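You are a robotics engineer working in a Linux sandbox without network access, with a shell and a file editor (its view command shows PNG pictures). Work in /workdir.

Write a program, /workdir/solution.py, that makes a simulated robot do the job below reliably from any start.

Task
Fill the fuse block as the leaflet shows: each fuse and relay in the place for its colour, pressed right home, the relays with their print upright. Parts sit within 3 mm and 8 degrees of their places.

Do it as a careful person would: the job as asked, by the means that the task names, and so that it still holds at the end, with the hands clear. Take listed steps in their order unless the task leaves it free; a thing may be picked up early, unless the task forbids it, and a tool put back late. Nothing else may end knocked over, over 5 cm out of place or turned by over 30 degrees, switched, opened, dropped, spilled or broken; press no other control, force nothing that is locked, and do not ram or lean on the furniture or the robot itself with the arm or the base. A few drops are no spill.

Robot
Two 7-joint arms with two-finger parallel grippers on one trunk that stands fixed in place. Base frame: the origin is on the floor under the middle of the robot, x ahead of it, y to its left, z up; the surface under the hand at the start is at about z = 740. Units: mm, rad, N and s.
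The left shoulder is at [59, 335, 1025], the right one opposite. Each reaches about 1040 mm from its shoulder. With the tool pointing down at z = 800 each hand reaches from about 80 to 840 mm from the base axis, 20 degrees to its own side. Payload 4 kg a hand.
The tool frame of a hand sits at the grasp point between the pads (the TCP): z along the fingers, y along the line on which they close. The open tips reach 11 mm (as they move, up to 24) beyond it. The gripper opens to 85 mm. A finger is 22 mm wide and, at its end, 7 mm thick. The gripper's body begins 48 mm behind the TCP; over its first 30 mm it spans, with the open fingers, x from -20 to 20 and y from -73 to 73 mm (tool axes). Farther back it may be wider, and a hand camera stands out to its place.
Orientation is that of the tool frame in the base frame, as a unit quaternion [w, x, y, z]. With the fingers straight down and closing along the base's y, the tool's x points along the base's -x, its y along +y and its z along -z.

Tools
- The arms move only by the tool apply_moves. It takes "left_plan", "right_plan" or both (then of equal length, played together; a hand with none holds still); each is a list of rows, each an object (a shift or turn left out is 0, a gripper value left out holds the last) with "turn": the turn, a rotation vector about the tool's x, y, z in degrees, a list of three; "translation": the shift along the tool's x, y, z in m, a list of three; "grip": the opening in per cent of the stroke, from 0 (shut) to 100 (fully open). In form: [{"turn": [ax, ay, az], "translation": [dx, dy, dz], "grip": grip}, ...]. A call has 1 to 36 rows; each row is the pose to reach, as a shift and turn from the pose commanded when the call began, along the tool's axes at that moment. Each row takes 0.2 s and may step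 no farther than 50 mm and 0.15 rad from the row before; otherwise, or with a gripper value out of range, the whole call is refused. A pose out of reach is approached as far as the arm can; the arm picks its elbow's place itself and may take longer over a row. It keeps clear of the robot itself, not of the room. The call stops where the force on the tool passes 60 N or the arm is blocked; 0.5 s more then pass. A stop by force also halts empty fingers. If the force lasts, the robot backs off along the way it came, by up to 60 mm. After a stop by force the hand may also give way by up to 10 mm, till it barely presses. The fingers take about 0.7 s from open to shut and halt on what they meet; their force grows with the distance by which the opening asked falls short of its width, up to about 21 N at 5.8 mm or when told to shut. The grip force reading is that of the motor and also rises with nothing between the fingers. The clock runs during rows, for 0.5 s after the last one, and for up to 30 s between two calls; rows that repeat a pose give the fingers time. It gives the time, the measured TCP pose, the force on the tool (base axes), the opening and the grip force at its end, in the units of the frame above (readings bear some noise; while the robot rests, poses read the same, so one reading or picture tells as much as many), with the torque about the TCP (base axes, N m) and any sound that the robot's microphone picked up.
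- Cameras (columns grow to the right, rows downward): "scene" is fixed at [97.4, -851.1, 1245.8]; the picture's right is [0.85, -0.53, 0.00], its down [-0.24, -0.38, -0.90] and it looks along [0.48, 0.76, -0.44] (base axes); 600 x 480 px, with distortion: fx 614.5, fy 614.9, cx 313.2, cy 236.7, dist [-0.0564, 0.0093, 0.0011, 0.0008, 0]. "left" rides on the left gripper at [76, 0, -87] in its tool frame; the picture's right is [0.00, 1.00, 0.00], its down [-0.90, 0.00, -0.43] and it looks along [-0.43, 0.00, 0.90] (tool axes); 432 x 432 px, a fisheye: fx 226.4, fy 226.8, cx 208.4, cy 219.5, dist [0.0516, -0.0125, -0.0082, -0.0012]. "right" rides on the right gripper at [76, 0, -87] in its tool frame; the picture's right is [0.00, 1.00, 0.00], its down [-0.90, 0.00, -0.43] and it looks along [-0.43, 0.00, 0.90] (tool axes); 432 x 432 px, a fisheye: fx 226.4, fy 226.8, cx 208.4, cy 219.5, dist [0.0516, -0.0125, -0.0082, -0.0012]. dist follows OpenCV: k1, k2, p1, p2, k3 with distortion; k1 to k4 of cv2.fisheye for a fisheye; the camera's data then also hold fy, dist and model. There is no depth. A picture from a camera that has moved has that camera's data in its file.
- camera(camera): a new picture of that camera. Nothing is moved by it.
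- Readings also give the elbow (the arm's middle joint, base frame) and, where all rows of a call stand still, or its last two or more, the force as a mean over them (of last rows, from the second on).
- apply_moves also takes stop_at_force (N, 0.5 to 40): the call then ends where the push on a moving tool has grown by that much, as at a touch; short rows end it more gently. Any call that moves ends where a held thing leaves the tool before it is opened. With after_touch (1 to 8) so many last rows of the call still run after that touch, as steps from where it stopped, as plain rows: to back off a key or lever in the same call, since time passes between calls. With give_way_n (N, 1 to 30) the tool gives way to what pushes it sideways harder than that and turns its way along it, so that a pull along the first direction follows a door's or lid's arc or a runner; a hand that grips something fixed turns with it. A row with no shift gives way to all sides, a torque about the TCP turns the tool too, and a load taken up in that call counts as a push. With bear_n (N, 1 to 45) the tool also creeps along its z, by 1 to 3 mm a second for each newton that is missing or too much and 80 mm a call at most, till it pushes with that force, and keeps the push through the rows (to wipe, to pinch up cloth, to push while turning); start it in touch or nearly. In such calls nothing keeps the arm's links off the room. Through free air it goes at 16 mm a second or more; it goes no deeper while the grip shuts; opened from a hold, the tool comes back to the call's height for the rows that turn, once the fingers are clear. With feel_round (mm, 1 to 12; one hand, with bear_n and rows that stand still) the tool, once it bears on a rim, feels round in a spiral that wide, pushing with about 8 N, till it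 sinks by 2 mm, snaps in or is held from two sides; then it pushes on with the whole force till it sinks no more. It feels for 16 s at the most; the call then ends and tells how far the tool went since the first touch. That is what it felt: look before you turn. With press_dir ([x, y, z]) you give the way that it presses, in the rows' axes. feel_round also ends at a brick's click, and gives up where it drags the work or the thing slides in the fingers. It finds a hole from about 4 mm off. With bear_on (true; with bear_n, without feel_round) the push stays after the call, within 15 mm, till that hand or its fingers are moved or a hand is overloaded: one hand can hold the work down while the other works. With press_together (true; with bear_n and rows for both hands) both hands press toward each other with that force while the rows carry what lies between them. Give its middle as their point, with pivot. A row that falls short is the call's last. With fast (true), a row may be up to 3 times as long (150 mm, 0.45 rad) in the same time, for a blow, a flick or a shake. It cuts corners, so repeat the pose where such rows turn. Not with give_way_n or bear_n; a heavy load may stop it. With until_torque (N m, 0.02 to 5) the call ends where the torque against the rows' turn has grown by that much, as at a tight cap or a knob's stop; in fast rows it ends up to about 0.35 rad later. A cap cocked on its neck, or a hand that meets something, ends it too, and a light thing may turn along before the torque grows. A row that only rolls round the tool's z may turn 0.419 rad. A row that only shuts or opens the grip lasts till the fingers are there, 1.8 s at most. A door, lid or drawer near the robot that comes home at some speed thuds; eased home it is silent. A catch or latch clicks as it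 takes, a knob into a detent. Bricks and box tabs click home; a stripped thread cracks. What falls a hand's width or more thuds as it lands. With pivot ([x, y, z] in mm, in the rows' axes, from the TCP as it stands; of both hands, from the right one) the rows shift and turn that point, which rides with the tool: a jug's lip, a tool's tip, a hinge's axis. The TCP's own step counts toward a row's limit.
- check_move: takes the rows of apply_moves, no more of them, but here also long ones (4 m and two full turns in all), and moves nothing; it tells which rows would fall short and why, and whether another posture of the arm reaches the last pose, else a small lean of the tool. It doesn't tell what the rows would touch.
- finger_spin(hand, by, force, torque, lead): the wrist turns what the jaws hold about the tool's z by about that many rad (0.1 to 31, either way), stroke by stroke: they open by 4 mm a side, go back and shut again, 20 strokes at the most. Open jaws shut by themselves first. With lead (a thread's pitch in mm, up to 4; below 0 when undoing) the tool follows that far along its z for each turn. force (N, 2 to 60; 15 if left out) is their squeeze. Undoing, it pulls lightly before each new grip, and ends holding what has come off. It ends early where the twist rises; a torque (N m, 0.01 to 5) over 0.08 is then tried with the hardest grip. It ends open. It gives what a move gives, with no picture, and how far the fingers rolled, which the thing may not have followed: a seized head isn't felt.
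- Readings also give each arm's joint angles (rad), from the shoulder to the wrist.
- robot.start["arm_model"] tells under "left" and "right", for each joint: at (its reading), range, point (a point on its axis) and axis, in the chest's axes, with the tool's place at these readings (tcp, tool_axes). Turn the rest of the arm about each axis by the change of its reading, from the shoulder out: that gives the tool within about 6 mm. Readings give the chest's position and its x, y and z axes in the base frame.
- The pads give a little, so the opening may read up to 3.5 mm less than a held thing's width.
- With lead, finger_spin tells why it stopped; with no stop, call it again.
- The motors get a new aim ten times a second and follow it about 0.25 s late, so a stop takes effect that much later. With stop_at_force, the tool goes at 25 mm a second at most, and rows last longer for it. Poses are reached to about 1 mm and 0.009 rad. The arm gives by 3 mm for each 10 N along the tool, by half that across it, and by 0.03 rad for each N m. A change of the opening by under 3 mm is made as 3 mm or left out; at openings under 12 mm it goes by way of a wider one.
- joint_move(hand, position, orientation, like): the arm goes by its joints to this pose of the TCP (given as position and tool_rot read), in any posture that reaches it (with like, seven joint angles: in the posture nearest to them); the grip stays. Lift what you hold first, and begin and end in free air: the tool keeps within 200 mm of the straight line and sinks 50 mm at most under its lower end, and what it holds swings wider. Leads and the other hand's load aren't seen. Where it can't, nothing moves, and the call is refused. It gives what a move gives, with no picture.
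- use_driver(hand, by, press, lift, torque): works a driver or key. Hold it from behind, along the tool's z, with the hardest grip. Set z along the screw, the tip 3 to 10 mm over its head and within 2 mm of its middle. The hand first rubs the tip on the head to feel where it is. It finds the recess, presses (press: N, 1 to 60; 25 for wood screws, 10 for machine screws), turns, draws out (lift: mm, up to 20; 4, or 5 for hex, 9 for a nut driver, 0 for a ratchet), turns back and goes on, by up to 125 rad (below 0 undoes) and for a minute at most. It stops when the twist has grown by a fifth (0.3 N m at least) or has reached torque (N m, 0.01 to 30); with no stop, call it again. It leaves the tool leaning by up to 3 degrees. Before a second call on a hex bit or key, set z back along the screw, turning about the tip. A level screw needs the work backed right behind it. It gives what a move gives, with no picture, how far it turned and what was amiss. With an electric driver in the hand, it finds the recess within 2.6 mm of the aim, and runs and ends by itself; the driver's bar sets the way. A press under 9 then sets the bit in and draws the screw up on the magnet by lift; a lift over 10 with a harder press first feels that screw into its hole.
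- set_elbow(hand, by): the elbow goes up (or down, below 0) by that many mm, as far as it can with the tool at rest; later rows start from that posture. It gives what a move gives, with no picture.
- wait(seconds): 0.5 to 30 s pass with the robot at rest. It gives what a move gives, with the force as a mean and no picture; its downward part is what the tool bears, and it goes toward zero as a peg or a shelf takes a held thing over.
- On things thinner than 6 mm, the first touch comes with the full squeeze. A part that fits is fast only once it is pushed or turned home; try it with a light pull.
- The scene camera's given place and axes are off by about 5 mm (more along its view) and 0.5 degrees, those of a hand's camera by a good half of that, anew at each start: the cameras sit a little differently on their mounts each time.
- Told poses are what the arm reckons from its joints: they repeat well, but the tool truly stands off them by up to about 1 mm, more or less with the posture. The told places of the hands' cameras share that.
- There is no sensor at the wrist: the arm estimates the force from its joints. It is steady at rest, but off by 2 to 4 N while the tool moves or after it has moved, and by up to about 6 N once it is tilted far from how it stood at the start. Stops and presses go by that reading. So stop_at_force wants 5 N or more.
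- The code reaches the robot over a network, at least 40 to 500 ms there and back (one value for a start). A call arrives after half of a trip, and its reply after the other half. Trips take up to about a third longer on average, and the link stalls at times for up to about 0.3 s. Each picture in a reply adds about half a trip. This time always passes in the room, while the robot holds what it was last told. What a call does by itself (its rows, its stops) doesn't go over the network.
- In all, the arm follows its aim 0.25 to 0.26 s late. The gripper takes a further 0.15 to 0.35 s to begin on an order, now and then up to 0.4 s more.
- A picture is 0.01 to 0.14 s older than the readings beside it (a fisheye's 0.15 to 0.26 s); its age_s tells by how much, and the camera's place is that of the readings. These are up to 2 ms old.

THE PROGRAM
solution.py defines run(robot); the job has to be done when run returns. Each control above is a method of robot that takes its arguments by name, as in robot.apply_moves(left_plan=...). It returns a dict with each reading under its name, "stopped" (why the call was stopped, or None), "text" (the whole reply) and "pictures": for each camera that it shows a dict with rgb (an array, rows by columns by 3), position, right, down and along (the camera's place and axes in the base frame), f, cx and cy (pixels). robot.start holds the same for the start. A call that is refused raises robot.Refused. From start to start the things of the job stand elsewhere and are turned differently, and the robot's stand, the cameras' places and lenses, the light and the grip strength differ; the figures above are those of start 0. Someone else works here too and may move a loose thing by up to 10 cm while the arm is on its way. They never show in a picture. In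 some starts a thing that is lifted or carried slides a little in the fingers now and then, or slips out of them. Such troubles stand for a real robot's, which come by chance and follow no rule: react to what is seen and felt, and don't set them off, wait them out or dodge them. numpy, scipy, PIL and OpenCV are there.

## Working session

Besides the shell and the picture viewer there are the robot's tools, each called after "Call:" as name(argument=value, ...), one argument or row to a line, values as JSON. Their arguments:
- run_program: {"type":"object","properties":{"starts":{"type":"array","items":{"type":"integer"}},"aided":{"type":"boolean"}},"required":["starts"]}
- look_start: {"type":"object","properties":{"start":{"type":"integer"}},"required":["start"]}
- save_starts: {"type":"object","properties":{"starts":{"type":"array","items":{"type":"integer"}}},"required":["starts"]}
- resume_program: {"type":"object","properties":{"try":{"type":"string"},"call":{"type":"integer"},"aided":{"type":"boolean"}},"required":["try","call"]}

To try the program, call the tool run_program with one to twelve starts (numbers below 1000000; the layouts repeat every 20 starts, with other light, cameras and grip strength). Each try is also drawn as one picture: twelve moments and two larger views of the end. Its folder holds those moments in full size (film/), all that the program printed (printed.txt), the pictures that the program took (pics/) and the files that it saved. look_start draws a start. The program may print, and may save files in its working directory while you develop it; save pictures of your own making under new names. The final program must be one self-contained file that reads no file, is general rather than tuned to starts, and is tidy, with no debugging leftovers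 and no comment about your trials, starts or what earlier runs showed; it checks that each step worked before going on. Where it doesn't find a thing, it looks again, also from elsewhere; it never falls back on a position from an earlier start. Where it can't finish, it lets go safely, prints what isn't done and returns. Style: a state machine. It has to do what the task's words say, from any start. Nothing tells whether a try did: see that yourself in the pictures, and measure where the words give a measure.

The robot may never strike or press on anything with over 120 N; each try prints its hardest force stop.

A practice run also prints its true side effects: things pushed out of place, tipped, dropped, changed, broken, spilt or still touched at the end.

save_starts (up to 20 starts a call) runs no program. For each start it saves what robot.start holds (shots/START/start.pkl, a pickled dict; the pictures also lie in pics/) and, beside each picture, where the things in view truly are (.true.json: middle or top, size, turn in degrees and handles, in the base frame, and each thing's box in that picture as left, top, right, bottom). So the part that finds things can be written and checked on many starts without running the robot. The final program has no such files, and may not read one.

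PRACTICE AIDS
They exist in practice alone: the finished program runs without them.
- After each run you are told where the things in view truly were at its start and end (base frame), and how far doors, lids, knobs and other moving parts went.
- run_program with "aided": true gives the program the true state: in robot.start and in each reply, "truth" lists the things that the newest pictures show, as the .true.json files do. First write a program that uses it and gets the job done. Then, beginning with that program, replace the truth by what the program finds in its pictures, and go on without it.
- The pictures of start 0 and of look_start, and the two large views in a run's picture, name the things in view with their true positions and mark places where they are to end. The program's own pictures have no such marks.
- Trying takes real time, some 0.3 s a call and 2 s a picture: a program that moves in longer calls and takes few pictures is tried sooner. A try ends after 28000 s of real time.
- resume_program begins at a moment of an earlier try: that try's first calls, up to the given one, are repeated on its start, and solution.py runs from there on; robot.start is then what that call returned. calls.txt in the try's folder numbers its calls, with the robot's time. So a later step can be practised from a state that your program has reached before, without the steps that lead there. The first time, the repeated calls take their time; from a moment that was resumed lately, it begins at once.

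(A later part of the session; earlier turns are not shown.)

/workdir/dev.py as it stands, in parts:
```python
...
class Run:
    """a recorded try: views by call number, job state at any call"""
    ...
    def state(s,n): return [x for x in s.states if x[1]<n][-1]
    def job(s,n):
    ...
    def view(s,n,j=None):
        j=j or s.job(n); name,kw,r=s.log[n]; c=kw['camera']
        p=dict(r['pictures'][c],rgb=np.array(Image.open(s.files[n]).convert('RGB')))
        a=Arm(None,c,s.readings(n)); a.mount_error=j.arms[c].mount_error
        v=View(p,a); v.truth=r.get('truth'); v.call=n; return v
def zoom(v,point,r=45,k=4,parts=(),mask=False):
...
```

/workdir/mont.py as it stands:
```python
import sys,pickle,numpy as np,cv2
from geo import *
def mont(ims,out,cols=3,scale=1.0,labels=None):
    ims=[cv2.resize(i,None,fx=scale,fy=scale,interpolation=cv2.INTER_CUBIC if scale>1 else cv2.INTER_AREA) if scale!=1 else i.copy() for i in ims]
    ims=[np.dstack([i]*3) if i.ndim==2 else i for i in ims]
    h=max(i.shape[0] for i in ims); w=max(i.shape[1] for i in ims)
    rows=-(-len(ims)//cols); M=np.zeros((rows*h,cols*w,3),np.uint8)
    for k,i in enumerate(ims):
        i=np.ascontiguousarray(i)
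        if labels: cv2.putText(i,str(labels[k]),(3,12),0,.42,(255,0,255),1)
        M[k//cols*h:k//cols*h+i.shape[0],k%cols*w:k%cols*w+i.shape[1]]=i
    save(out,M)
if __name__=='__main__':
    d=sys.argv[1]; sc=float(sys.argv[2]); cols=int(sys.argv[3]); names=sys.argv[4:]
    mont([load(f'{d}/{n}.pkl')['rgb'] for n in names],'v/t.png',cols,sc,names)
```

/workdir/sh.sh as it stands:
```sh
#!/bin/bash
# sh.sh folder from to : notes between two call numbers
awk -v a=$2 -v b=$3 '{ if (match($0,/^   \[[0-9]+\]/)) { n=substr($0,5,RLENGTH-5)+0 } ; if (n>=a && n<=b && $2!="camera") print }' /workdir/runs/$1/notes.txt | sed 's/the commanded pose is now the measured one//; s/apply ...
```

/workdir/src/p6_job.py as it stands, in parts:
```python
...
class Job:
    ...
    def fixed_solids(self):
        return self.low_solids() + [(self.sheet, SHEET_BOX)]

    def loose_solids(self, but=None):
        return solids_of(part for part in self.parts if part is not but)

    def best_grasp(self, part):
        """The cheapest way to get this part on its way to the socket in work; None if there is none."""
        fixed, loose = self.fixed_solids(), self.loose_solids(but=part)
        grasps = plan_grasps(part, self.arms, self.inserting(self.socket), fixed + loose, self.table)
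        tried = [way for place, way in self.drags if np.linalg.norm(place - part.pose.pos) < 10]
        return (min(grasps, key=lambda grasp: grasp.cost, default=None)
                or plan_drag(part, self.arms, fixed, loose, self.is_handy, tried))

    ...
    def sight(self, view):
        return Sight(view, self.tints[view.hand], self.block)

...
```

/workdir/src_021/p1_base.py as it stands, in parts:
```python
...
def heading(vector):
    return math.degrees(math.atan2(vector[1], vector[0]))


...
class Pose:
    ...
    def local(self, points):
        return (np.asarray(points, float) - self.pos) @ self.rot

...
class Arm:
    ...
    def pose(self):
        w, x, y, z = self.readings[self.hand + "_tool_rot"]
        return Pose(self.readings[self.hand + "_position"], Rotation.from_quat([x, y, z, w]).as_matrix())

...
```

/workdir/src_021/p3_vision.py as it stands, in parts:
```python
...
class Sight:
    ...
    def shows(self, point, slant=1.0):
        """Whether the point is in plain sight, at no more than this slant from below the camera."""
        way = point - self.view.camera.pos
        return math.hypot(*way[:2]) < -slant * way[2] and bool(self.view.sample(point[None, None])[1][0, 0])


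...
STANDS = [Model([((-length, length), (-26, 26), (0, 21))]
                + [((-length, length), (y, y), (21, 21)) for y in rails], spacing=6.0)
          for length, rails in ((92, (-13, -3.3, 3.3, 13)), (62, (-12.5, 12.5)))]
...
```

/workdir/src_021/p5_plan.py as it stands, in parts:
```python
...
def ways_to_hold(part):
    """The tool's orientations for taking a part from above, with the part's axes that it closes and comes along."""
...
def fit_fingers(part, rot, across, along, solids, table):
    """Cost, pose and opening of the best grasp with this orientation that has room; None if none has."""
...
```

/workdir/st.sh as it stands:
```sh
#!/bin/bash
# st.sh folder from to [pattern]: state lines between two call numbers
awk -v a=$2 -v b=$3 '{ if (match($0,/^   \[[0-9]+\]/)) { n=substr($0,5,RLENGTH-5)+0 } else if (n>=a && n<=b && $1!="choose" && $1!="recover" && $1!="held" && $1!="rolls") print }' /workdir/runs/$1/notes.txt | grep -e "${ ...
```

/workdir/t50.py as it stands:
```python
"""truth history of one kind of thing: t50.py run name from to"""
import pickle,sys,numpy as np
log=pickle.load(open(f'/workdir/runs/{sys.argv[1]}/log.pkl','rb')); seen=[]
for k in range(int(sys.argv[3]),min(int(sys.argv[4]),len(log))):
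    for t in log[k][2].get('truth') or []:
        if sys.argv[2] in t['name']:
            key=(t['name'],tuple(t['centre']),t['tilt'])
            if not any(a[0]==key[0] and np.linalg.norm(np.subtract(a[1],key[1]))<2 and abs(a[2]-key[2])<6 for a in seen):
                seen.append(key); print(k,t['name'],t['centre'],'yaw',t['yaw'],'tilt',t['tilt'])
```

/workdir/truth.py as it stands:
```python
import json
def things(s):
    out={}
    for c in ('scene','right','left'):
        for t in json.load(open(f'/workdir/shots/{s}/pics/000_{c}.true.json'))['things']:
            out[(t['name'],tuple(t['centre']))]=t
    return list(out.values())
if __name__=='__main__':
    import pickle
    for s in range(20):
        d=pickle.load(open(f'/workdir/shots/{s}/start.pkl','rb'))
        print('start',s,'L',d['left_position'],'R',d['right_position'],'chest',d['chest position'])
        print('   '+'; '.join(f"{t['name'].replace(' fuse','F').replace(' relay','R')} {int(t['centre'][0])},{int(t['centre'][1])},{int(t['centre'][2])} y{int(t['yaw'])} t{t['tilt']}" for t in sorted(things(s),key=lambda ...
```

```bash
cd /workdir && ./st.sh 021_start15 870 900 | head; ./sh.sh 021_start15 886 893; echo; python3 t50.py 021_start18 "relay stand" 0 1600; python3 t50.py 021_start18 "white" 1300 1600 | tail -22;  ./st.sh 021_start18 1400 1600 | head -40
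```

```text
approach n883 blue s1 at [446.2 120.9 778.8] pins [-1 10 -1] sc 2.32 pass left cost 2.1 op 41.0 h 97
pick n889 blue s1 at [446.2 120.6 777.9] pins [-1 10 -1] sc 2.30 pass left cost 2.3 op 41.0 h 96
hand_over n892 blue s1 at [446.2 120.6 777.9] pins [-1 10 -1] sc 2.30 held [-6.4 -0 20.2] [57 0 3]
[887] l 3 p [445.3,127.3,849.9] op 41.6 
[889] l 2 p [445.4,126.9,838.5] op 41.6 
pick t1747.5 n889 blue s1 at [446.2 120.6 777.9] pins [-1. 10. -1.] sc 2.30 pass left cost 2.3 op 41.0 h 96
[890] l 10 stop_at_force p [445.8,127.0,798.1] op 41.6 
[891] l 1 p [445.6,127.1,798.0] op 29.3 
[892] l 3 p [445.6,127.1,823.1] op 29.3 
hand_over t1754.2 n892 blue s1 at [446.2 120.6 777.9] pins [-1. 10. -1.] sc 2.30 held [-6.4 -0.  20.2] [57.  0.  3.]
[893] l 14 p [364.3,46.7,816.6] op 29.3 

5 relay stand [551.0, -408.0, 750.0] yaw -117.0 tilt 0
8 relay stand [440.0, -405.0, 750.0] yaw -90.0 tilt 0
1137 relay stand [407.0, -405.0, 750.0] yaw -90.0 tilt 0
1138 relay stand [402.0, -404.0, 750.0] yaw -90.0 tilt 0
1146 relay stand [341.0, -405.0, 750.0] yaw -90.0 tilt 0
1147 relay stand [339.0, -405.0, 750.0] yaw -90.0 tilt 0
1155 relay stand [332.0, -405.0, 750.0] yaw -90.0 tilt 0
1156 relay stand [335.0, -406.0, 750.0] yaw -87.0 tilt 0
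1171 relay stand [327.0, -405.0, 750.0] yaw -89.0 tilt 0
1195 relay stand [343.0, -419.0, 750.0] yaw -89.0 tilt 0
1203 relay stand [343.0, -434.0, 750.0] yaw -89.0 tilt 0
1212 relay stand [344.0, -449.0, 750.0] yaw -89.0 tilt 0
1221 relay stand [345.0, -465.0, 750.0] yaw -89.0 tilt 0
1229 relay stand [345.0, -480.0, 750.0] yaw -89.0 tilt 0
1237 relay stand [346.0, -495.0, 750.0] yaw -89.0 tilt 0
1245 relay stand [333.0, -497.0, 750.0] yaw -89.0 tilt 0
1246 relay stand [331.0, -496.0, 750.0] yaw -89.0 tilt 0
1253 relay stand [333.0, -512.0, 750.0] yaw -89.0 tilt 0
1261 relay stand [333.0, -527.0, 750.0] yaw -89.0 tilt 0
1269 relay stand [335.0, -543.0, 750.0] yaw -89.0 tilt 0
1278 relay stand [335.0, -558.0, 750.0] yaw -89.0 tilt 0
1287 relay stand [337.0, -574.0, 750.0] yaw -89.0 tilt 0
1296 relay stand [339.0, -561.0, 750.0] yaw -89.0 tilt 0
1297 relay stand [337.0, -559.0, 750.0] yaw -89.0 tilt 0
1305 relay stand [338.0, -545.0, 750.0] yaw -89.0 tilt 0
1314 relay stand [339.0, -530.0, 750.0] yaw -89.0 tilt 0
1323 relay stand [341.0, -516.0, 750.0] yaw -89.0 tilt 0
1324 relay stand [339.0, -514.0, 750.0] yaw -89.0 tilt 0
1332 relay stand [340.0, -500.0, 750.0] yaw -89.0 tilt 0
1333 relay stand [339.0, -498.0, 750.0] yaw -89.0 tilt 0
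1341 relay stand [340.0, -484.0, 750.0] yaw -89.0 tilt 0
1350 relay stand [342.0, -470.0, 750.0] yaw -89.0 tilt 0
1359 relay stand [343.0, -455.0, 750.0] yaw -89.0 tilt 0
1368 relay stand [344.0, -440.0, 750.0] yaw -89.0 tilt 0
1376 relay stand [344.0, -426.0, 750.0] yaw -89.0 tilt 0
1384 relay stand [346.0, -411.0, 750.0] yaw -89.0 tilt 0
1385 relay stand [344.0, -410.0, 750.0] yaw -89.0 tilt 0
1392 relay stand [346.0, -396.0, 750.0] yaw -89.0 tilt 0
1401 relay stand [360.0, -396.0, 750.0] yaw -89.0 tilt 0
1410 relay stand [361.0, -411.0, 750.0] yaw -89.0 tilt 0
1419 relay stand [361.0, -426.0, 750.0] yaw -89.0 tilt 0
1428 relay stand [362.0, -442.0, 750.0] yaw -89.0 tilt 0
1437 relay stand [363.0, -456.0, 750.0] yaw -89.0 tilt 0
1446 relay stand [365.0, -471.0, 750.0] yaw -89.0 tilt 0
1455 relay stand [365.0, -486.0, 750.0] yaw -89.0 tilt 0
1464 relay stand [367.0, -501.0, 750.0] yaw -89.0 tilt 0
1473 relay stand [367.0, -516.0, 750.0] yaw -89.0 tilt 0
1482 relay stand [369.0, -531.0, 750.0] yaw -89.0 tilt 0
1491 relay stand [357.0, -533.0, 750.0] yaw -89.0 tilt 0
1492 relay stand [353.0, -532.0, 750.0] yaw -89.0 tilt 0
1500 relay stand [341.0, -533.0, 750.0] yaw -89.0 tilt 0
1501 relay stand [338.0, -532.0, 750.0] yaw -89.0 tilt 0
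1518 relay stand [353.0, -546.0, 750.0] yaw -89.0 tilt 0
1527 relay stand [340.0, -547.0, 750.0] yaw -89.0 tilt 0
1545 relay stand [353.0, -560.0, 750.0] yaw -89.0 tilt 0
1572 relay stand [354.0, -548.0, 750.0] yaw -90.0 tilt 0
1582 relay stand [352.0, -529.0, 750.0] yaw -89.0 tilt 0
1590 relay stand [354.0, -515.0, 750.0] yaw -89.0 tilt 0
1591 relay stand [352.0, -513.0, 750.0] yaw -89.0 tilt 0
1392 white relay [346.0, -398.0, 768.0] yaw -179.0 tilt 90
1401 white relay [360.0, -398.0, 768.0] yaw -179.0 tilt 90
1410 white relay [361.0, -413.0, 768.0] yaw -179.0 tilt 90
1419 white relay [361.0, -429.0, 768.0] yaw -179.0 tilt 90
1428 white relay [362.0, -444.0, 768.0] yaw -179.0 tilt 90
1437 white relay [363.0, -458.0, 768.0] yaw -179.0 tilt 90
1446 white relay [365.0, -473.0, 768.0] yaw -179.0 tilt 90
1455 white relay [365.0, -488.0, 768.0] yaw -179.0 tilt 90
1464 white relay [367.0, -503.0, 768.0] yaw -179.0 tilt 90
1473 white relay [367.0, -519.0, 768.0] yaw -179.0 tilt 90
1482 white relay [369.0, -534.0, 768.0] yaw -179.0 tilt 90
1491 white relay [357.0, -535.0, 768.0] yaw -179.0 tilt 90
1492 white relay [353.0, -534.0, 768.0] yaw -179.0 tilt 90
1500 white relay [341.0, -535.0, 768.0] yaw -179.0 tilt 90
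1518 white relay [353.0, -549.0, 768.0] yaw -179.0 tilt 90
1535 white relay [337.0, -548.0, 768.0] yaw -179.0 tilt 90
1545 white relay [353.0, -563.0, 768.0] yaw -179.0 tilt 90
1554 white relay [340.0, -563.0, 768.0] yaw -179.0 tilt 90
1573 white relay [352.0, -547.0, 768.0] yaw -180.0 tilt 90
1582 white relay [352.0, -531.0, 768.0] yaw -179.0 tilt 90
1590 white relay [354.0, -517.0, 768.0] yaw -179.0 tilt 90
1591 white relay [352.0, -515.0, 768.0] yaw -179.0 tilt 90
approach n1403 white s5 at [358.9 -393 767.6] pins [0 -10 1] sc 1.54 drag right cost 12.2 op 0.0 h 2
drag n1408 white s5 at [358.7 -393.2 768.8] pins [1 -10 1] sc 1.53 drag right cost 12.2 op 0.0 h 3
approach n1412 white s5 at [359.5 -408.1 768.8] pins [1 -10 1] sc 1.53 drag right cost 12.2 op 0.0 h 3
drag n1417 white s5 at [359 -409.4 766.4] pins [0 -10 1] sc 1.47 drag right cost 12.2 op 0.0 h 2
approach n1421 white s5 at [359.9 -424.3 766.4] pins [0 -10 1] sc 1.47 drag right cost 12.2 op 0.0 h 2
drag n1426 white s5 at [359.2 -424.2 768.5] pins [0 -10 1] sc 1.50 drag right cost 12.2 op 0.0 h 2
approach n1430 white s5 at [360.2 -439.8 768.5] pins [0 -10 1] sc 1.50 drag right cost 12.2 op 0.0 h 2
drag n1435 white s5 at [360.3 -439.5 767.5] pins [0 -10 1] sc 1.54 drag right cost 12.2 op 0.0 h 2
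approach n1439 white s5 at [361.3 -453.9 767.5] pins [0 -10 1] sc 1.54 drag right cost 12.2 op 0.0 h 2
drag n1444 white s5 at [361.3 -453.9 767.2] pins [0 -10 1] sc 1.54 drag right cost 12.2 op 0.0 h 2
approach n1448 white s5 at [363.2 -469 767.2] pins [0 -10 1] sc 1.54 drag right cost 12.2 op 0.0 h 2
drag n1453 white s5 at [362.9 -469.2 768.1] pins [0 -10 1] sc 1.49 drag right cost 12.2 op 0.0 h 1
approach n1457 white s5 at [364.1 -483.6 768.1] pins [0 -10 1] sc 1.49 drag right cost 12.2 op 0.0 h 1
drag n1462 white s5 at [363.2 -483.8 769 ] pins [0 -10 1] sc 1.56 drag right cost 12.2 op 0.0 h 3
approach n1466 white s5 at [364.8 -499.3 769 ] pins [0 -10 1] sc 1.56 drag right cost 12.2 op 0.0 h 3
drag n1471 white s5 at [365.4 -498.9 767.3] pins [0 -10 1] sc 1.54 drag right cost 12.2 op 0.0 h 2
approach n1475 white s5 at [366.2 -514 767.3] pins [0 -10 1] sc 1.54 drag right cost 12.2 op 0.0 h 2
drag n1480 white s5 at [365.5 -514.1 766.6] pins [0 -10 1] sc 1.61 drag right cost 12.2 op 0.0 h 2
approach n1484 white s5 at [367.5 -529.7 766.6] pins [0 -10 1] sc 1.61 drag right cost 12.2 op 0.0 h 2
drag n1489 white s5 at [367.8 -529.8 768.3] pins [0 -10 1] sc 1.57 drag right cost 12.2 op 0.0 h 2
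approach n1493 white s5 at [355.1 -530.8 768.3] pins [0 -10 1] sc 1.57 drag right cost 12.2 op 0.0 h 2
drag n1498 white s5 at [352.2 -529.8 768.6] pins [0 -10 1] sc 1.56 drag right cost 12.2 op 0.0 h 1
approach n1502 white s5 at [339.8 -530.6 768.6] pins [0 -10 1] sc 1.56 drag right cost 12.2 op 0.0 h 1
drag n1507 white s5 at [336.6 -529.5 768.7] pins [0 -10 1] sc 1.53 drag right cost 12.2 op 0.0 h 1
approach n1511 white s5 at [351.1 -529.3 768.7] pins [0 -10 1] sc 1.53 drag right cost 12.2 op 0.0 h 1
drag n1516 white s5 at [350.5 -529.5 768 ] pins [0 -10 1] sc 1.58 drag right cost 12.2 op 0.0 h 1
approach n1520 white s5 at [351.5 -544.3 768 ] pins [0 -10 1] sc 1.58 drag right cost 12.2 op 0.0 h 1
drag n1525 white s5 at [351.7 -544.3 770.1] pins [0 -10 1] sc 1.55 drag right cost 12.2 op 0.0 h 1
approach n1529 white s5 at [338.3 -544.8 770.1] pins [0 -10 1] sc 1.55 drag right cost 12.2 op 0.0 h 1
drag n1534 white s5 at [336.3 -543.5 768.1] pins [0 -10 1] sc 1.62 drag right cost 12.2 op 0.0 h 2
approach n1538 white s5 at [351.6 -543.7 768.1] pins [0 -10 1] sc 1.62 drag right cost 12.2 op 0.0 h 2
drag n1543 white s5 at [350.9 -543.8 769.7] pins [0 -10 1] sc 1.60 drag right cost 12.2 op 0.0 h 2
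approach n1547 white s5 at [351.8 -558.1 769.7] pins [0 -10 1] sc 1.60 drag right cost 12.2 op 0.0 h 2
drag n1552 white s5 at [351.6 -558.4 767.3] pins [0 -10 1] sc 1.56 drag right cost 12.2 op 0.0 h 1
approach n1556 white s5 at [338.3 -559.1 767.3] pins [0 -10 1] sc 1.56 drag right cost 12.2 op 0.0 h 1
drag n1561 white s5 at [335.8 -557.4 769.6] pins [0 -10 1] sc 1.61 drag right cost 12.2 op 0.0 h 1
approach n1565 white s5 at [351.7 -559 769.6] pins [0 -10 1] sc 1.61 drag right cost 12.2 op 0.0 h 1
drag n1570 white s5 at [351.4 -558.9 768.3] pins [0 -10 1] sc 1.61 drag right cost 12.2 op 0.0 h 1
approach n1574 white s5 at [352.9 -545.2 768.3] pins [0 -10 1] sc 1.61 drag right cost 12.2 op 0.0 h 1
drag n1579 white s5 at [351 -542.8 768.1] pins [0 -10 1] sc 1.61 drag right cost 12.2 op 0.0 h 1
```

```bash
cd /workdir && export OMP_NUM_THREADS=1 OPENBLAS_NUM_THREADS=1 && ./st.sh 021_start18 1095 1150 | head -12; cat > t55.py <<'E'
from dev import *
r=Run(sys.argv[1])
for n in map(int,sys.argv[2:]):
    j=r.job(n+1); p=j.part
    print(n,r.state(n+1)[0],p,p.pose.pos,p.pins,'block',j.block.local(p.pose.pos),'sheet',j.sheet.local(p.pose.pos))
    for q in j.parts:
        if q is not p and np.linalg.norm(q.pose.pos-p.pose.pos)<70: print('  near',q,q.pose.pos,q.pins,round(q.score,2))
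    print('  stands',[(STANDS.index(m),s.pos.round().tolist(),round(heading(s.rot[:,0]))) for m,s in j.stands])
    for rot,a,b in ways_to_hold(p):
        f=fit_fingers(p,rot,a,b,j.fixed_solids()+j.loose_solids(but=p),j.table); print('  way',round(heading(rot[:,0])),a,b,f and (round(f[0],1),f[1].pos,f[2]))
    g=j.best_grasp(p); print('  best',g and (g[:3],g.tool.pos,g.tool.rot[:,2],len(g.shifts)))
E
python3 t55.py 021_start18 1134 1408
```

```text
verify n1100 white s13 at [427.4 -116 753.7] pins [10 1 0] sc 1.89
seated 13 1.65
approach n1101 white s5 at [456.4 -503.7 753.7] pins [-3 10 -0] sc 1.49 pass right cost 1.3 op 40.0 h 106
pick n1107 white s5 at [456.2 -503.6 753.7] pins [-3 10 0] sc 1.83 pass right cost 1.3 op 40.0 h 106
hand_over n1110 white s5 at [456.2 -503.6 753.7] pins [-3 10 0] sc 1.83 held [-5.9 0 19.2] [57 -0 -0]
INJECT drop at [-82.1 -277.7 18.1]
TROUBLE injected: dropped
search n1117 white s5 at [456.2 -503.6 753.7] pins [-3 10 0] sc 1.83
approach n1130 white s5 at [439.4 -401.7 767.5] pins [0 -10 0] sc 1.68 drag right cost 20.4 op 0.0 h 0
drag n1135 white s5 at [439 -402.2 767.7] pins [0 -10 1] sc 1.49 drag right cost 20.2 op 0.0 h 1
approach n1139 white s5 at [404 -402.6 767.7] pins [0 -10 1] sc 1.49 drag right cost 12.2 op 0.0 h 1
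drag n1144 white s5 at [401.6 -401.6 767.8] pins [0 -10 1] sc 1.43 drag right cost 12.8 op 0.0 h 1
1134 approach white relay [ 439.44 -401.75  767.48] [ 0.01 -1.    0.04] block [ -90.14 -281.95   -6.27] sheet [ -77.38 -299.39  189.48]
  stands [(0, [441.0, 180.0, 740.0], 90), (1, [439.0, -405.0, 740.0], 90), (1, [550.0, -408.0, 740.0], 63), (0, [541.0, 180.0, 740.0], 90)]
  way 90 0 1 None
  way -90 0 1 None
  best ((np.float64(20.392339876607807), 'drag', 'right'), array([ 439.44, -401.75,  811.46]), array([ 0.,  0., -1.]), 5)
1408 drag white relay [ 358.71 -393.24  768.85] [ 0.05 -1.    0.06] block [-170.88 -273.5    -4.9 ] sheet [-116.39 -288.13  259.79]
  stands [(0, [441.0, 180.0, 740.0], 90), (1, [439.0, -405.0, 740.0], 90), (1, [550.0, -408.0, 740.0], 63), (0, [541.0, 180.0, 740.0], 90)]
  way 93 0 1 (0.0, array([ 346.81, -398.99,  783.8 ]), np.float64(40.0))
  way -87 0 1 (0.0, array([ 346.81, -398.99,  783.8 ]), np.float64(40.0))
  best ((12.25, 'drag', 'right'), array([ 358.71, -393.24,  812.92]), array([ 0.,  0., -1.]), 2)
```

```bash
cd /workdir && export OMP_NUM_THREADS=1 OPENBLAS_NUM_THREADS=1 && ./st.sh 021_start14 1000 1500 "relay\|grey\|white\|TROU\|INJ" | grep -A7 -m1 "INJECT drop" | head; ./st.sh 021_start14 1000 1500 | grep -B2 -m3 "met some"; python3 t50.py 021_start14 "relay" 1000 1400 | grep -v stand | awk '$NF!=90 && $NF!=0' | tail -8; cat > t56.py <<'E'
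"""views of a place during a search: t56.py run n x y z"""
from dev import *
r=Run(sys.argv[1]); n=int(sys.argv[2]); P=np.array(list(map(float,sys.argv[3:6])))
i=[i for i,s in enumerate(r.states) if s[1]==n][-1]; j=r.job(n+1)
V=[r.view(k,j) for k in r.files if n<k<=r.states[i+1][1]]
V=sorted(V,key=lambda v:np.linalg.norm(v.camera.pos-P))[:6]
S=[j.sight(v) for v in V]
print(r.states[i][0],'block',j.block.local(P),'sheet',j.sheet.local(P),[(j.block.local(v.camera.pos).round().tolist(),s.shows(P,1.1)) for v,s in zip(V,S)])
mont([zoom(v,P,45,3) for v in V],'v/t.png',6,1)
E
python3 t56.py 021_start15 647 555 84 745; cp v/t.png v/t1.png;  python3 t56.py 021_start15 709 555 84 745; cp v/t.png v/t2.png; ./st.sh 021_start14 100 260 | head; python3 -c "
import cv2,numpy as np
cv2.imwrite('v/t.png',np.vstack([cv2.imread('v/t1.png'),cv2.imread('v/t2.png')]))"
```

```text
approach n1007 grey s12 at [272.4 -248.9 752.7] pins [0 -0 10] sc 1.72 drag right cost 12.6 op 0.0 h -31
drag n1015 grey s12 at [272.3 -249.3 752.7] pins [0 0 10] sc 1.61 drag right cost 12.6 op 0.0 h -1
TROUBLE the fingers met something on their way down
--
approach n1071 grey s12 at [272.2 -245 752.7] pins [-0 0 10] sc 1.57 drag right cost 12.6 op 0.0 h -14
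drag n1077 grey s12 at [271.6 -245.4 752.7] pins [-0 -0 10] sc 1.86 drag right cost 12.6 op 0.0 h -21
TROUBLE the fingers met something on their way down
--
approach n1090 grey s12 at [268.2 -245.7 752.7] pins [-0 0 10] sc 1.65 drag right cost 12.6 op 0.0 h -3
drag n1098 grey s12 at [267.6 -246 752.7] pins [0 -0 10] sc 1.92 drag right cost 12.6 op 0.0 h -41
TROUBLE the fingers met something on their way down
1268 grey relay [268.0, -229.0, 758.0] yaw -24.0 tilt 180
1326 grey relay [268.0, -226.0, 758.0] yaw -23.0 tilt 180
1329 grey relay [290.0, -201.0, 758.0] yaw -23.0 tilt 180
1339 grey relay [292.0, -201.0, 759.0] yaw -22.0 tilt 180
1340 grey relay [291.0, -201.0, 783.0] yaw -22.0 tilt 180
1341 grey relay [348.0, 77.0, 792.0] yaw 0.0 tilt 122
1342 grey relay [349.0, 77.0, 763.0] yaw 0.0 tilt 122
1373 grey relay [364.0, 86.0, 799.0] yaw 180.0 tilt 60
search block [ 76.51  52.56 -29.35] sheet [-5.58 72.9  18.97] [([59.0, 46.0, 189.0], True), ([59.0, 127.0, 189.0], True), ([60.0, -33.0, 188.0], True), ([-16.0, 47.0, 188.0], True), ([-16.0, 127.0, 188.0], True), ([-15.0, -34.0, 188.0], True)]
survey block [ 76.51  52.56 -29.35] sheet [-5.58 72.9  18.97] [([136.0, 90.0, 187.0], True), ([6.0, 90.0, 188.0], True), ([139.0, -37.0, 189.0], True), ([10.0, -37.0, 189.0], True), ([136.0, 203.0, 188.0], True), ([6.0, 203.0, 188.0], True)]
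inspect n108 yellow s2 at [319.7 353.7 744.4] pins [3 10 -1] sc 2.59 held [0.1 -0 19.3] [-0 0 57]
insert n111 yellow s2 at [319.7 353.7 744.4] pins [3 10 -1] sc 2.59 held [0.1 -0 19.3] [-0 0 57]
verify n122 yellow s2 at [319.7 353.7 744.4] pins [3 10 -1] sc 2.59
seated 2 1.69
approach n123 yellow s8 at [296.3 302.7 744.4] pins [6 8 -1] sc 2.29 drag left cost 12.5 op 0.0 h -33
drag n130 yellow s8 at [296.4 302.6 744.4] pins [6 8 -1] sc 2.38 drag left cost 12.5 op 0.0 h -32
approach n133 yellow s8 at [319.1 281.5 744.4] pins [6 8 -1] sc 2.38 pass left cost 1.2 op 41.0 h 56
pick n140 yellow s8 at [318.8 281 744.4] pins [6 8 -1] sc 2.46 pass left cost 1.2 op 41.0 h 56
hand_over n143 yellow s8 at [318.8 281 744.4] pins [6 8 -1] sc 2.46 held [-5.7 0 20.3] [57 -0 3]
inspect n155 yellow s8 at [318.8 281 744.4] pins [6 8 -1] sc 2.46 held [-0 -0 19.5] [0 -0 57]
```

View /workdir/v/t.png

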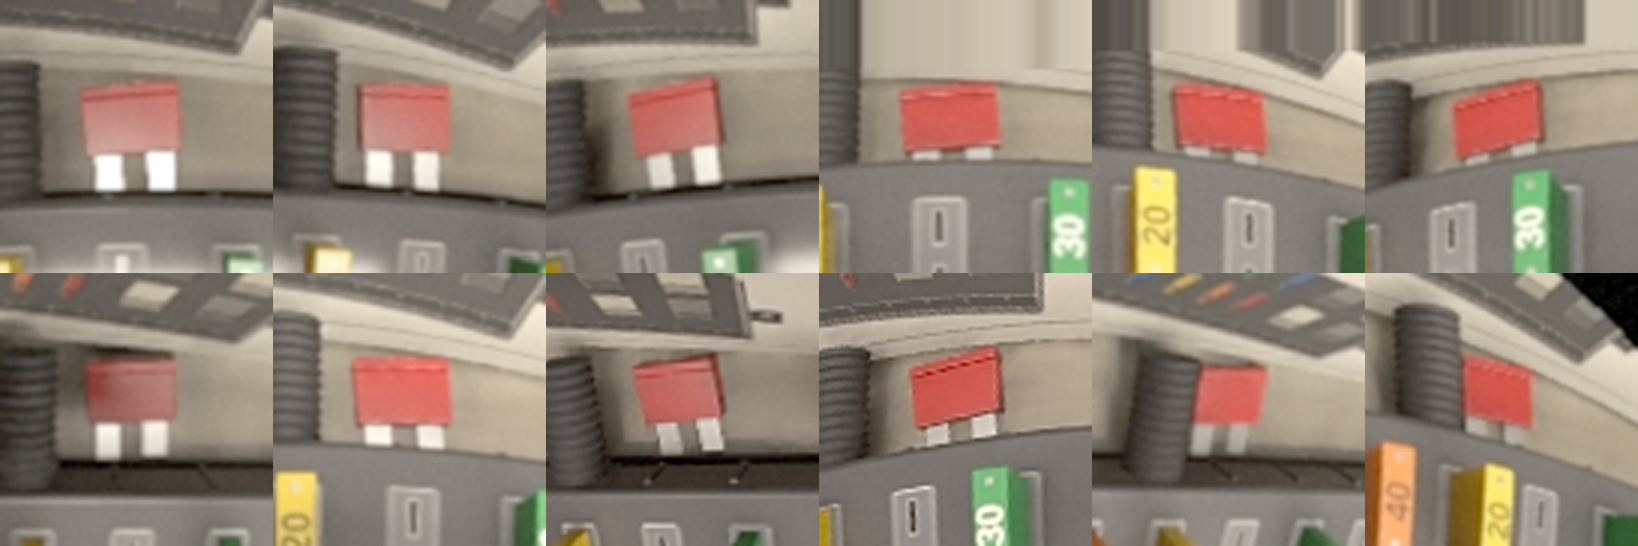

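```bash
cd /workdir && wc -l src/*.py && cat src/p5_plan.py
```

```text
  548 src/p1_base.py
  135 src/p2_block.py
  464 src/p3_vision.py
   72 src/p4_leaflet.py
  156 src/p5_plan.py
  565 src/p6_job.py
 1940 total


# ------------------------------------------------------------------ grasps

SHEET_BOX = ((0, 310), (-214, 214), (-60, 4))
# What a grasp leads to, and what that costs: a part held by its head goes into its socket, one held by its sides is
# passed to the other hand, and any other is shifted to a free place first.
USES = {"insert": 0.0, "pass": 1.0, "shift": 6.0, "drag": 12.0}
HEAD_DEPTH = 4.2
DRAG_STEP = 8.0


class Grasp(NamedTuple):
    cost: float
    use: str
    hand: str
    tool: Pose
    opening: float
    shifts: tuple = ()


def clearance(points, solids):
    """Least distance of each set of points from the solids, each given as a pose and a box."""
    least = np.full(points.shape[:-2], 50.0)
    low, high = points.reshape(-1, *points.shape[-2:]).min(0), points.reshape(-1, *points.shape[-2:]).max(0)
    for pose, box in solids:
        near = box_distance(pose.local((low + high) / 2), box) < 50 + np.linalg.norm(high - low, axis=1) / 2
        if near.any():
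            least = np.minimum(least, box_distance(pose.local(points[..., near, :]), box).min(-1))
    return least


def solids_of(parts):
    return [(part.pose, box) for part in parts for box in (part.model.body, part.model.pin_box)]


def ways_to_hold(part):
    """The tool's orientations for taking a part from above, with the part's axes that it closes and comes along."""
    along = int(np.argmax(np.abs(part.pose.rot[2])))
    down = -part.pose.rot[:, along] * np.sign(part.pose.rot[2, along])
    closing = {0: [1], 1: [0], 2: [1] if part.kind == "fuse" else [0, 1]}[along]
    for across, sign in itertools.product(closing, (1, -1)):
        ahead = np.cross(sign * part.pose.rot[:, across], down)
        aligned = np.array([ahead, np.cross(down, ahead), down]).T
        yield downward(heading(ahead)) if -down[2] > math.cos(math.radians(8)) else aligned, across, along


def fit_fingers(part, rot, across, along, solids, table):
    """Cost, pose and opening of the best grasp with this orientation that has room; None if none has."""
    width, half_height = part.size[across], part.size[along] / 2
    deepest = min(HEAD_DEPTH, half_height - 1.2)
    toward_pins = round(part.pins @ rot[:, 0])
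    best = None
    for gap in (12, 7):
        options = np.array([(ahead, aside, depth) for ahead in np.arange(-6, 7, 3.0) * (0.5 + 0.5 * abs(toward_pins)) + 3 * toward_pins
                            for aside in (0, gap / 2 - 3, 3 - gap / 2) for depth in deepest - np.array([0, 1.5, 3])
                            if depth + half_height > 5])
        places = part.pose.pos + (options - (0, 0, tip_reach(width))) @ rot.T
        room = clearance(places[:, None] + hand_points(width + gap) @ rot.T, solids)
        shut = places[:, None] + hand_points(width) @ rot.T
        costs = (0.35 * (5 - room).clip(0) + 0.1 * (12 - gap) + 0.5 * (deepest - options[:, 2])
                 + 0.08 * np.abs(options[:, 0] - 6 * toward_pins) + 0.1 * np.abs(options[:, 1]))
        costs[(room < 1.2) | (clearance(shut, solids) < 0.5) | (shut[..., 2].min(1) < table + 0.8)] = math.inf
        if costs.min() < (best[0] if best else math.inf):
            best = (float(costs.min()), Pose(places[costs.argmin()], rot), width + gap)
    return best


def plan_grasps(part, arms, inserting, solids, table):
    """The grasps of a part that have room and are in reach; inserting names the hands that reach its socket."""
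    for rot, across, along in ways_to_hold(part):
        fitted = fit_fingers(part, rot, across, along, solids, table)
        for hand, arm in arms.items() if fitted else ():
            cost, tool, opening = fitted
            stretch = arm.chain.stretch(tool.shifted(UP * 45))
            use = "shift"
            if part.pins @ rot[:, 2] > 0.9 and hand in inserting:
                use = "insert"
            elif part.pins @ rot[:, 0] > 0.9 and OTHER[hand] in inserting and (across == 0 or part.kind == "relay"):
                use = "pass"
            if arm.reaches(tool):
                awkward = stretch / 2000 + 0.05 * max(0, stretch - EASY_STRETCH) + abs(heading(rot[:, 0])) / 900
                yield Grasp(USES[use] + cost + awkward, use, hand, tool, opening)


def viewpoint_beside(above, opening, arm, solids):
    """A pose for a second view of a part, from which the hand comes freely to the pose above the part."""
    points = above(hand_points(opening))
    for turn in (180, 135, -135, 90, -90):
        shift = UP * 8 + 55 * level(heading(above.rot[:, 0]) + turn)
        rooms = clearance(points + np.linspace(0, 1, 6)[:, None, None] * shift, solids)
        if rooms.min() > min(10, rooms[0] - 1) and arm.chain.spans(above.shifted(shift)):
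            return above.shifted(shift)
    return above.shifted(UP * 40)


def fingers_on_top(part, arms, solids):
    """An arm and its tool's pose with the shut fingers on top of a part; it leans where it can't stand upright."""
    top = part.pose.pos + UP * (part.size @ np.abs(part.pose.rot[2]) / 2)
    leans = [np.zeros(3)] + [0.35 * level(way) for way in range(0, 360, 45)]
    options, costs = [], []
    for lean, turn in itertools.product(leans, range(0, 360, 90)):
        rot = from_rotvec(lean) @ downward(heading(part.pins) + turn)
        points = hand_points(0) @ rot.T
        contact = points[points[:, 2] < points[:, 2].min() + 1].mean(0)
        for off in [np.zeros(3)] + [4 * level(way) for way in range(0, 360, 90)]:
            tool = Pose(top + off - contact, rot)
            arm = min(arms.values(), key=lambda arm: (not arm.reaches(tool), arm.chain.stretch(tool)))
            options.append((arm, tool))
            costs.append(100 * (not arm.reaches(tool)) + 3 * lean.any() + 0.8 * off.any() + abs(heading(rot[:, 0])) / 400)
    rooms = clearance(np.array([tool(hand_points(0)) for _, tool in options]), solids)
    return options[np.argmin(costs - np.minimum(rooms, 5) + 10 * (rooms < 1))]


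def has_room(part, solids):
    """Whether the part could be taken with room to spare, and with its pins toward the camera if it lies."""
    return any(clearance(Pose(part.pose.pos - rot[:, 2] * tip_reach(30), rot)(hand_points(part.size[across] + 12)), solids) > 6
               for rot, across, _ in ways_to_hold(part) if part.pins @ rot[:, 0] > -0.5)


def plan_drag(part, arms, fixed, loose, is_handy, tried):
    """The cheapest way to slide a part under the shut fingers to a place where it can be grasped; None if there is none.

    At a cost it may brush past fixed things, push other loose parts along or go a way that was tried in vain.
    """
    shape = part.pose(np.vstack([surface_points(box, 4.0) for box in (part.model.body, part.model.pin_box)]))
    arm, tool = fingers_on_top(part, arms, fixed + loose)
    fingers, overlap = tool(hand_points(0)), max(0, -clearance(shape, fixed))
    guide = heading(min(fixed, key=lambda solid: clearance(shape, [solid]))[0].rot[:, 0])
    axes = DRAG_STEP * about("z", guide)[:, :2]

    @functools.cache
    def toll(cell):
        shift = axes @ cell
        brush, push = (max(0, -clearance(shape + shift, some)) for some in (fixed, loose))
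        if (math.hypot(*cell) > 22 or brush > overlap + 3.5 or clearance(fingers + shift, fixed) < 0.5
                or not arm.reaches(tool.shifted(shift))):
            return math.inf
        return 0.1 + 0.25 * brush + 0.08 * push + 0.5 * sum(abs(wrap(heading(shift) - way)) < 40 for way in tried)

    queue, reached = [(0.0, [(0, 0)], (0, 0))], set()
    while queue:
        cost, cells, last_step = heapq.heappop(queue)
        if cells[-1] in reached:
            continue
        reached.add(cells[-1])
        moved = Part(part.colour, part.pose.shifted(axes @ cells[-1]))
        if (len(cells) > 2 and is_handy(moved.pose.pos) and clearance(shape + axes @ cells[-1], fixed) > 0
                and has_room(moved, fixed + loose)):
            return Grasp(USES["drag"] + cost, "drag", arm.hand, tool, 0.0, tuple(axes @ cell for cell in cells[1:]))
        for step in itertools.product((-1, 0, 1), repeat=2):
            cell = (cells[-1][0] + step[0], cells[-1][1] + step[1])
            if cell not in reached and toll(cell) < math.inf:
                more = toll(cell) * math.hypot(*step) + 0.05 * math.dist(step, last_step)
                heapq.heappush(queue, (cost + more, [*cells, cell], step))
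    return None
```

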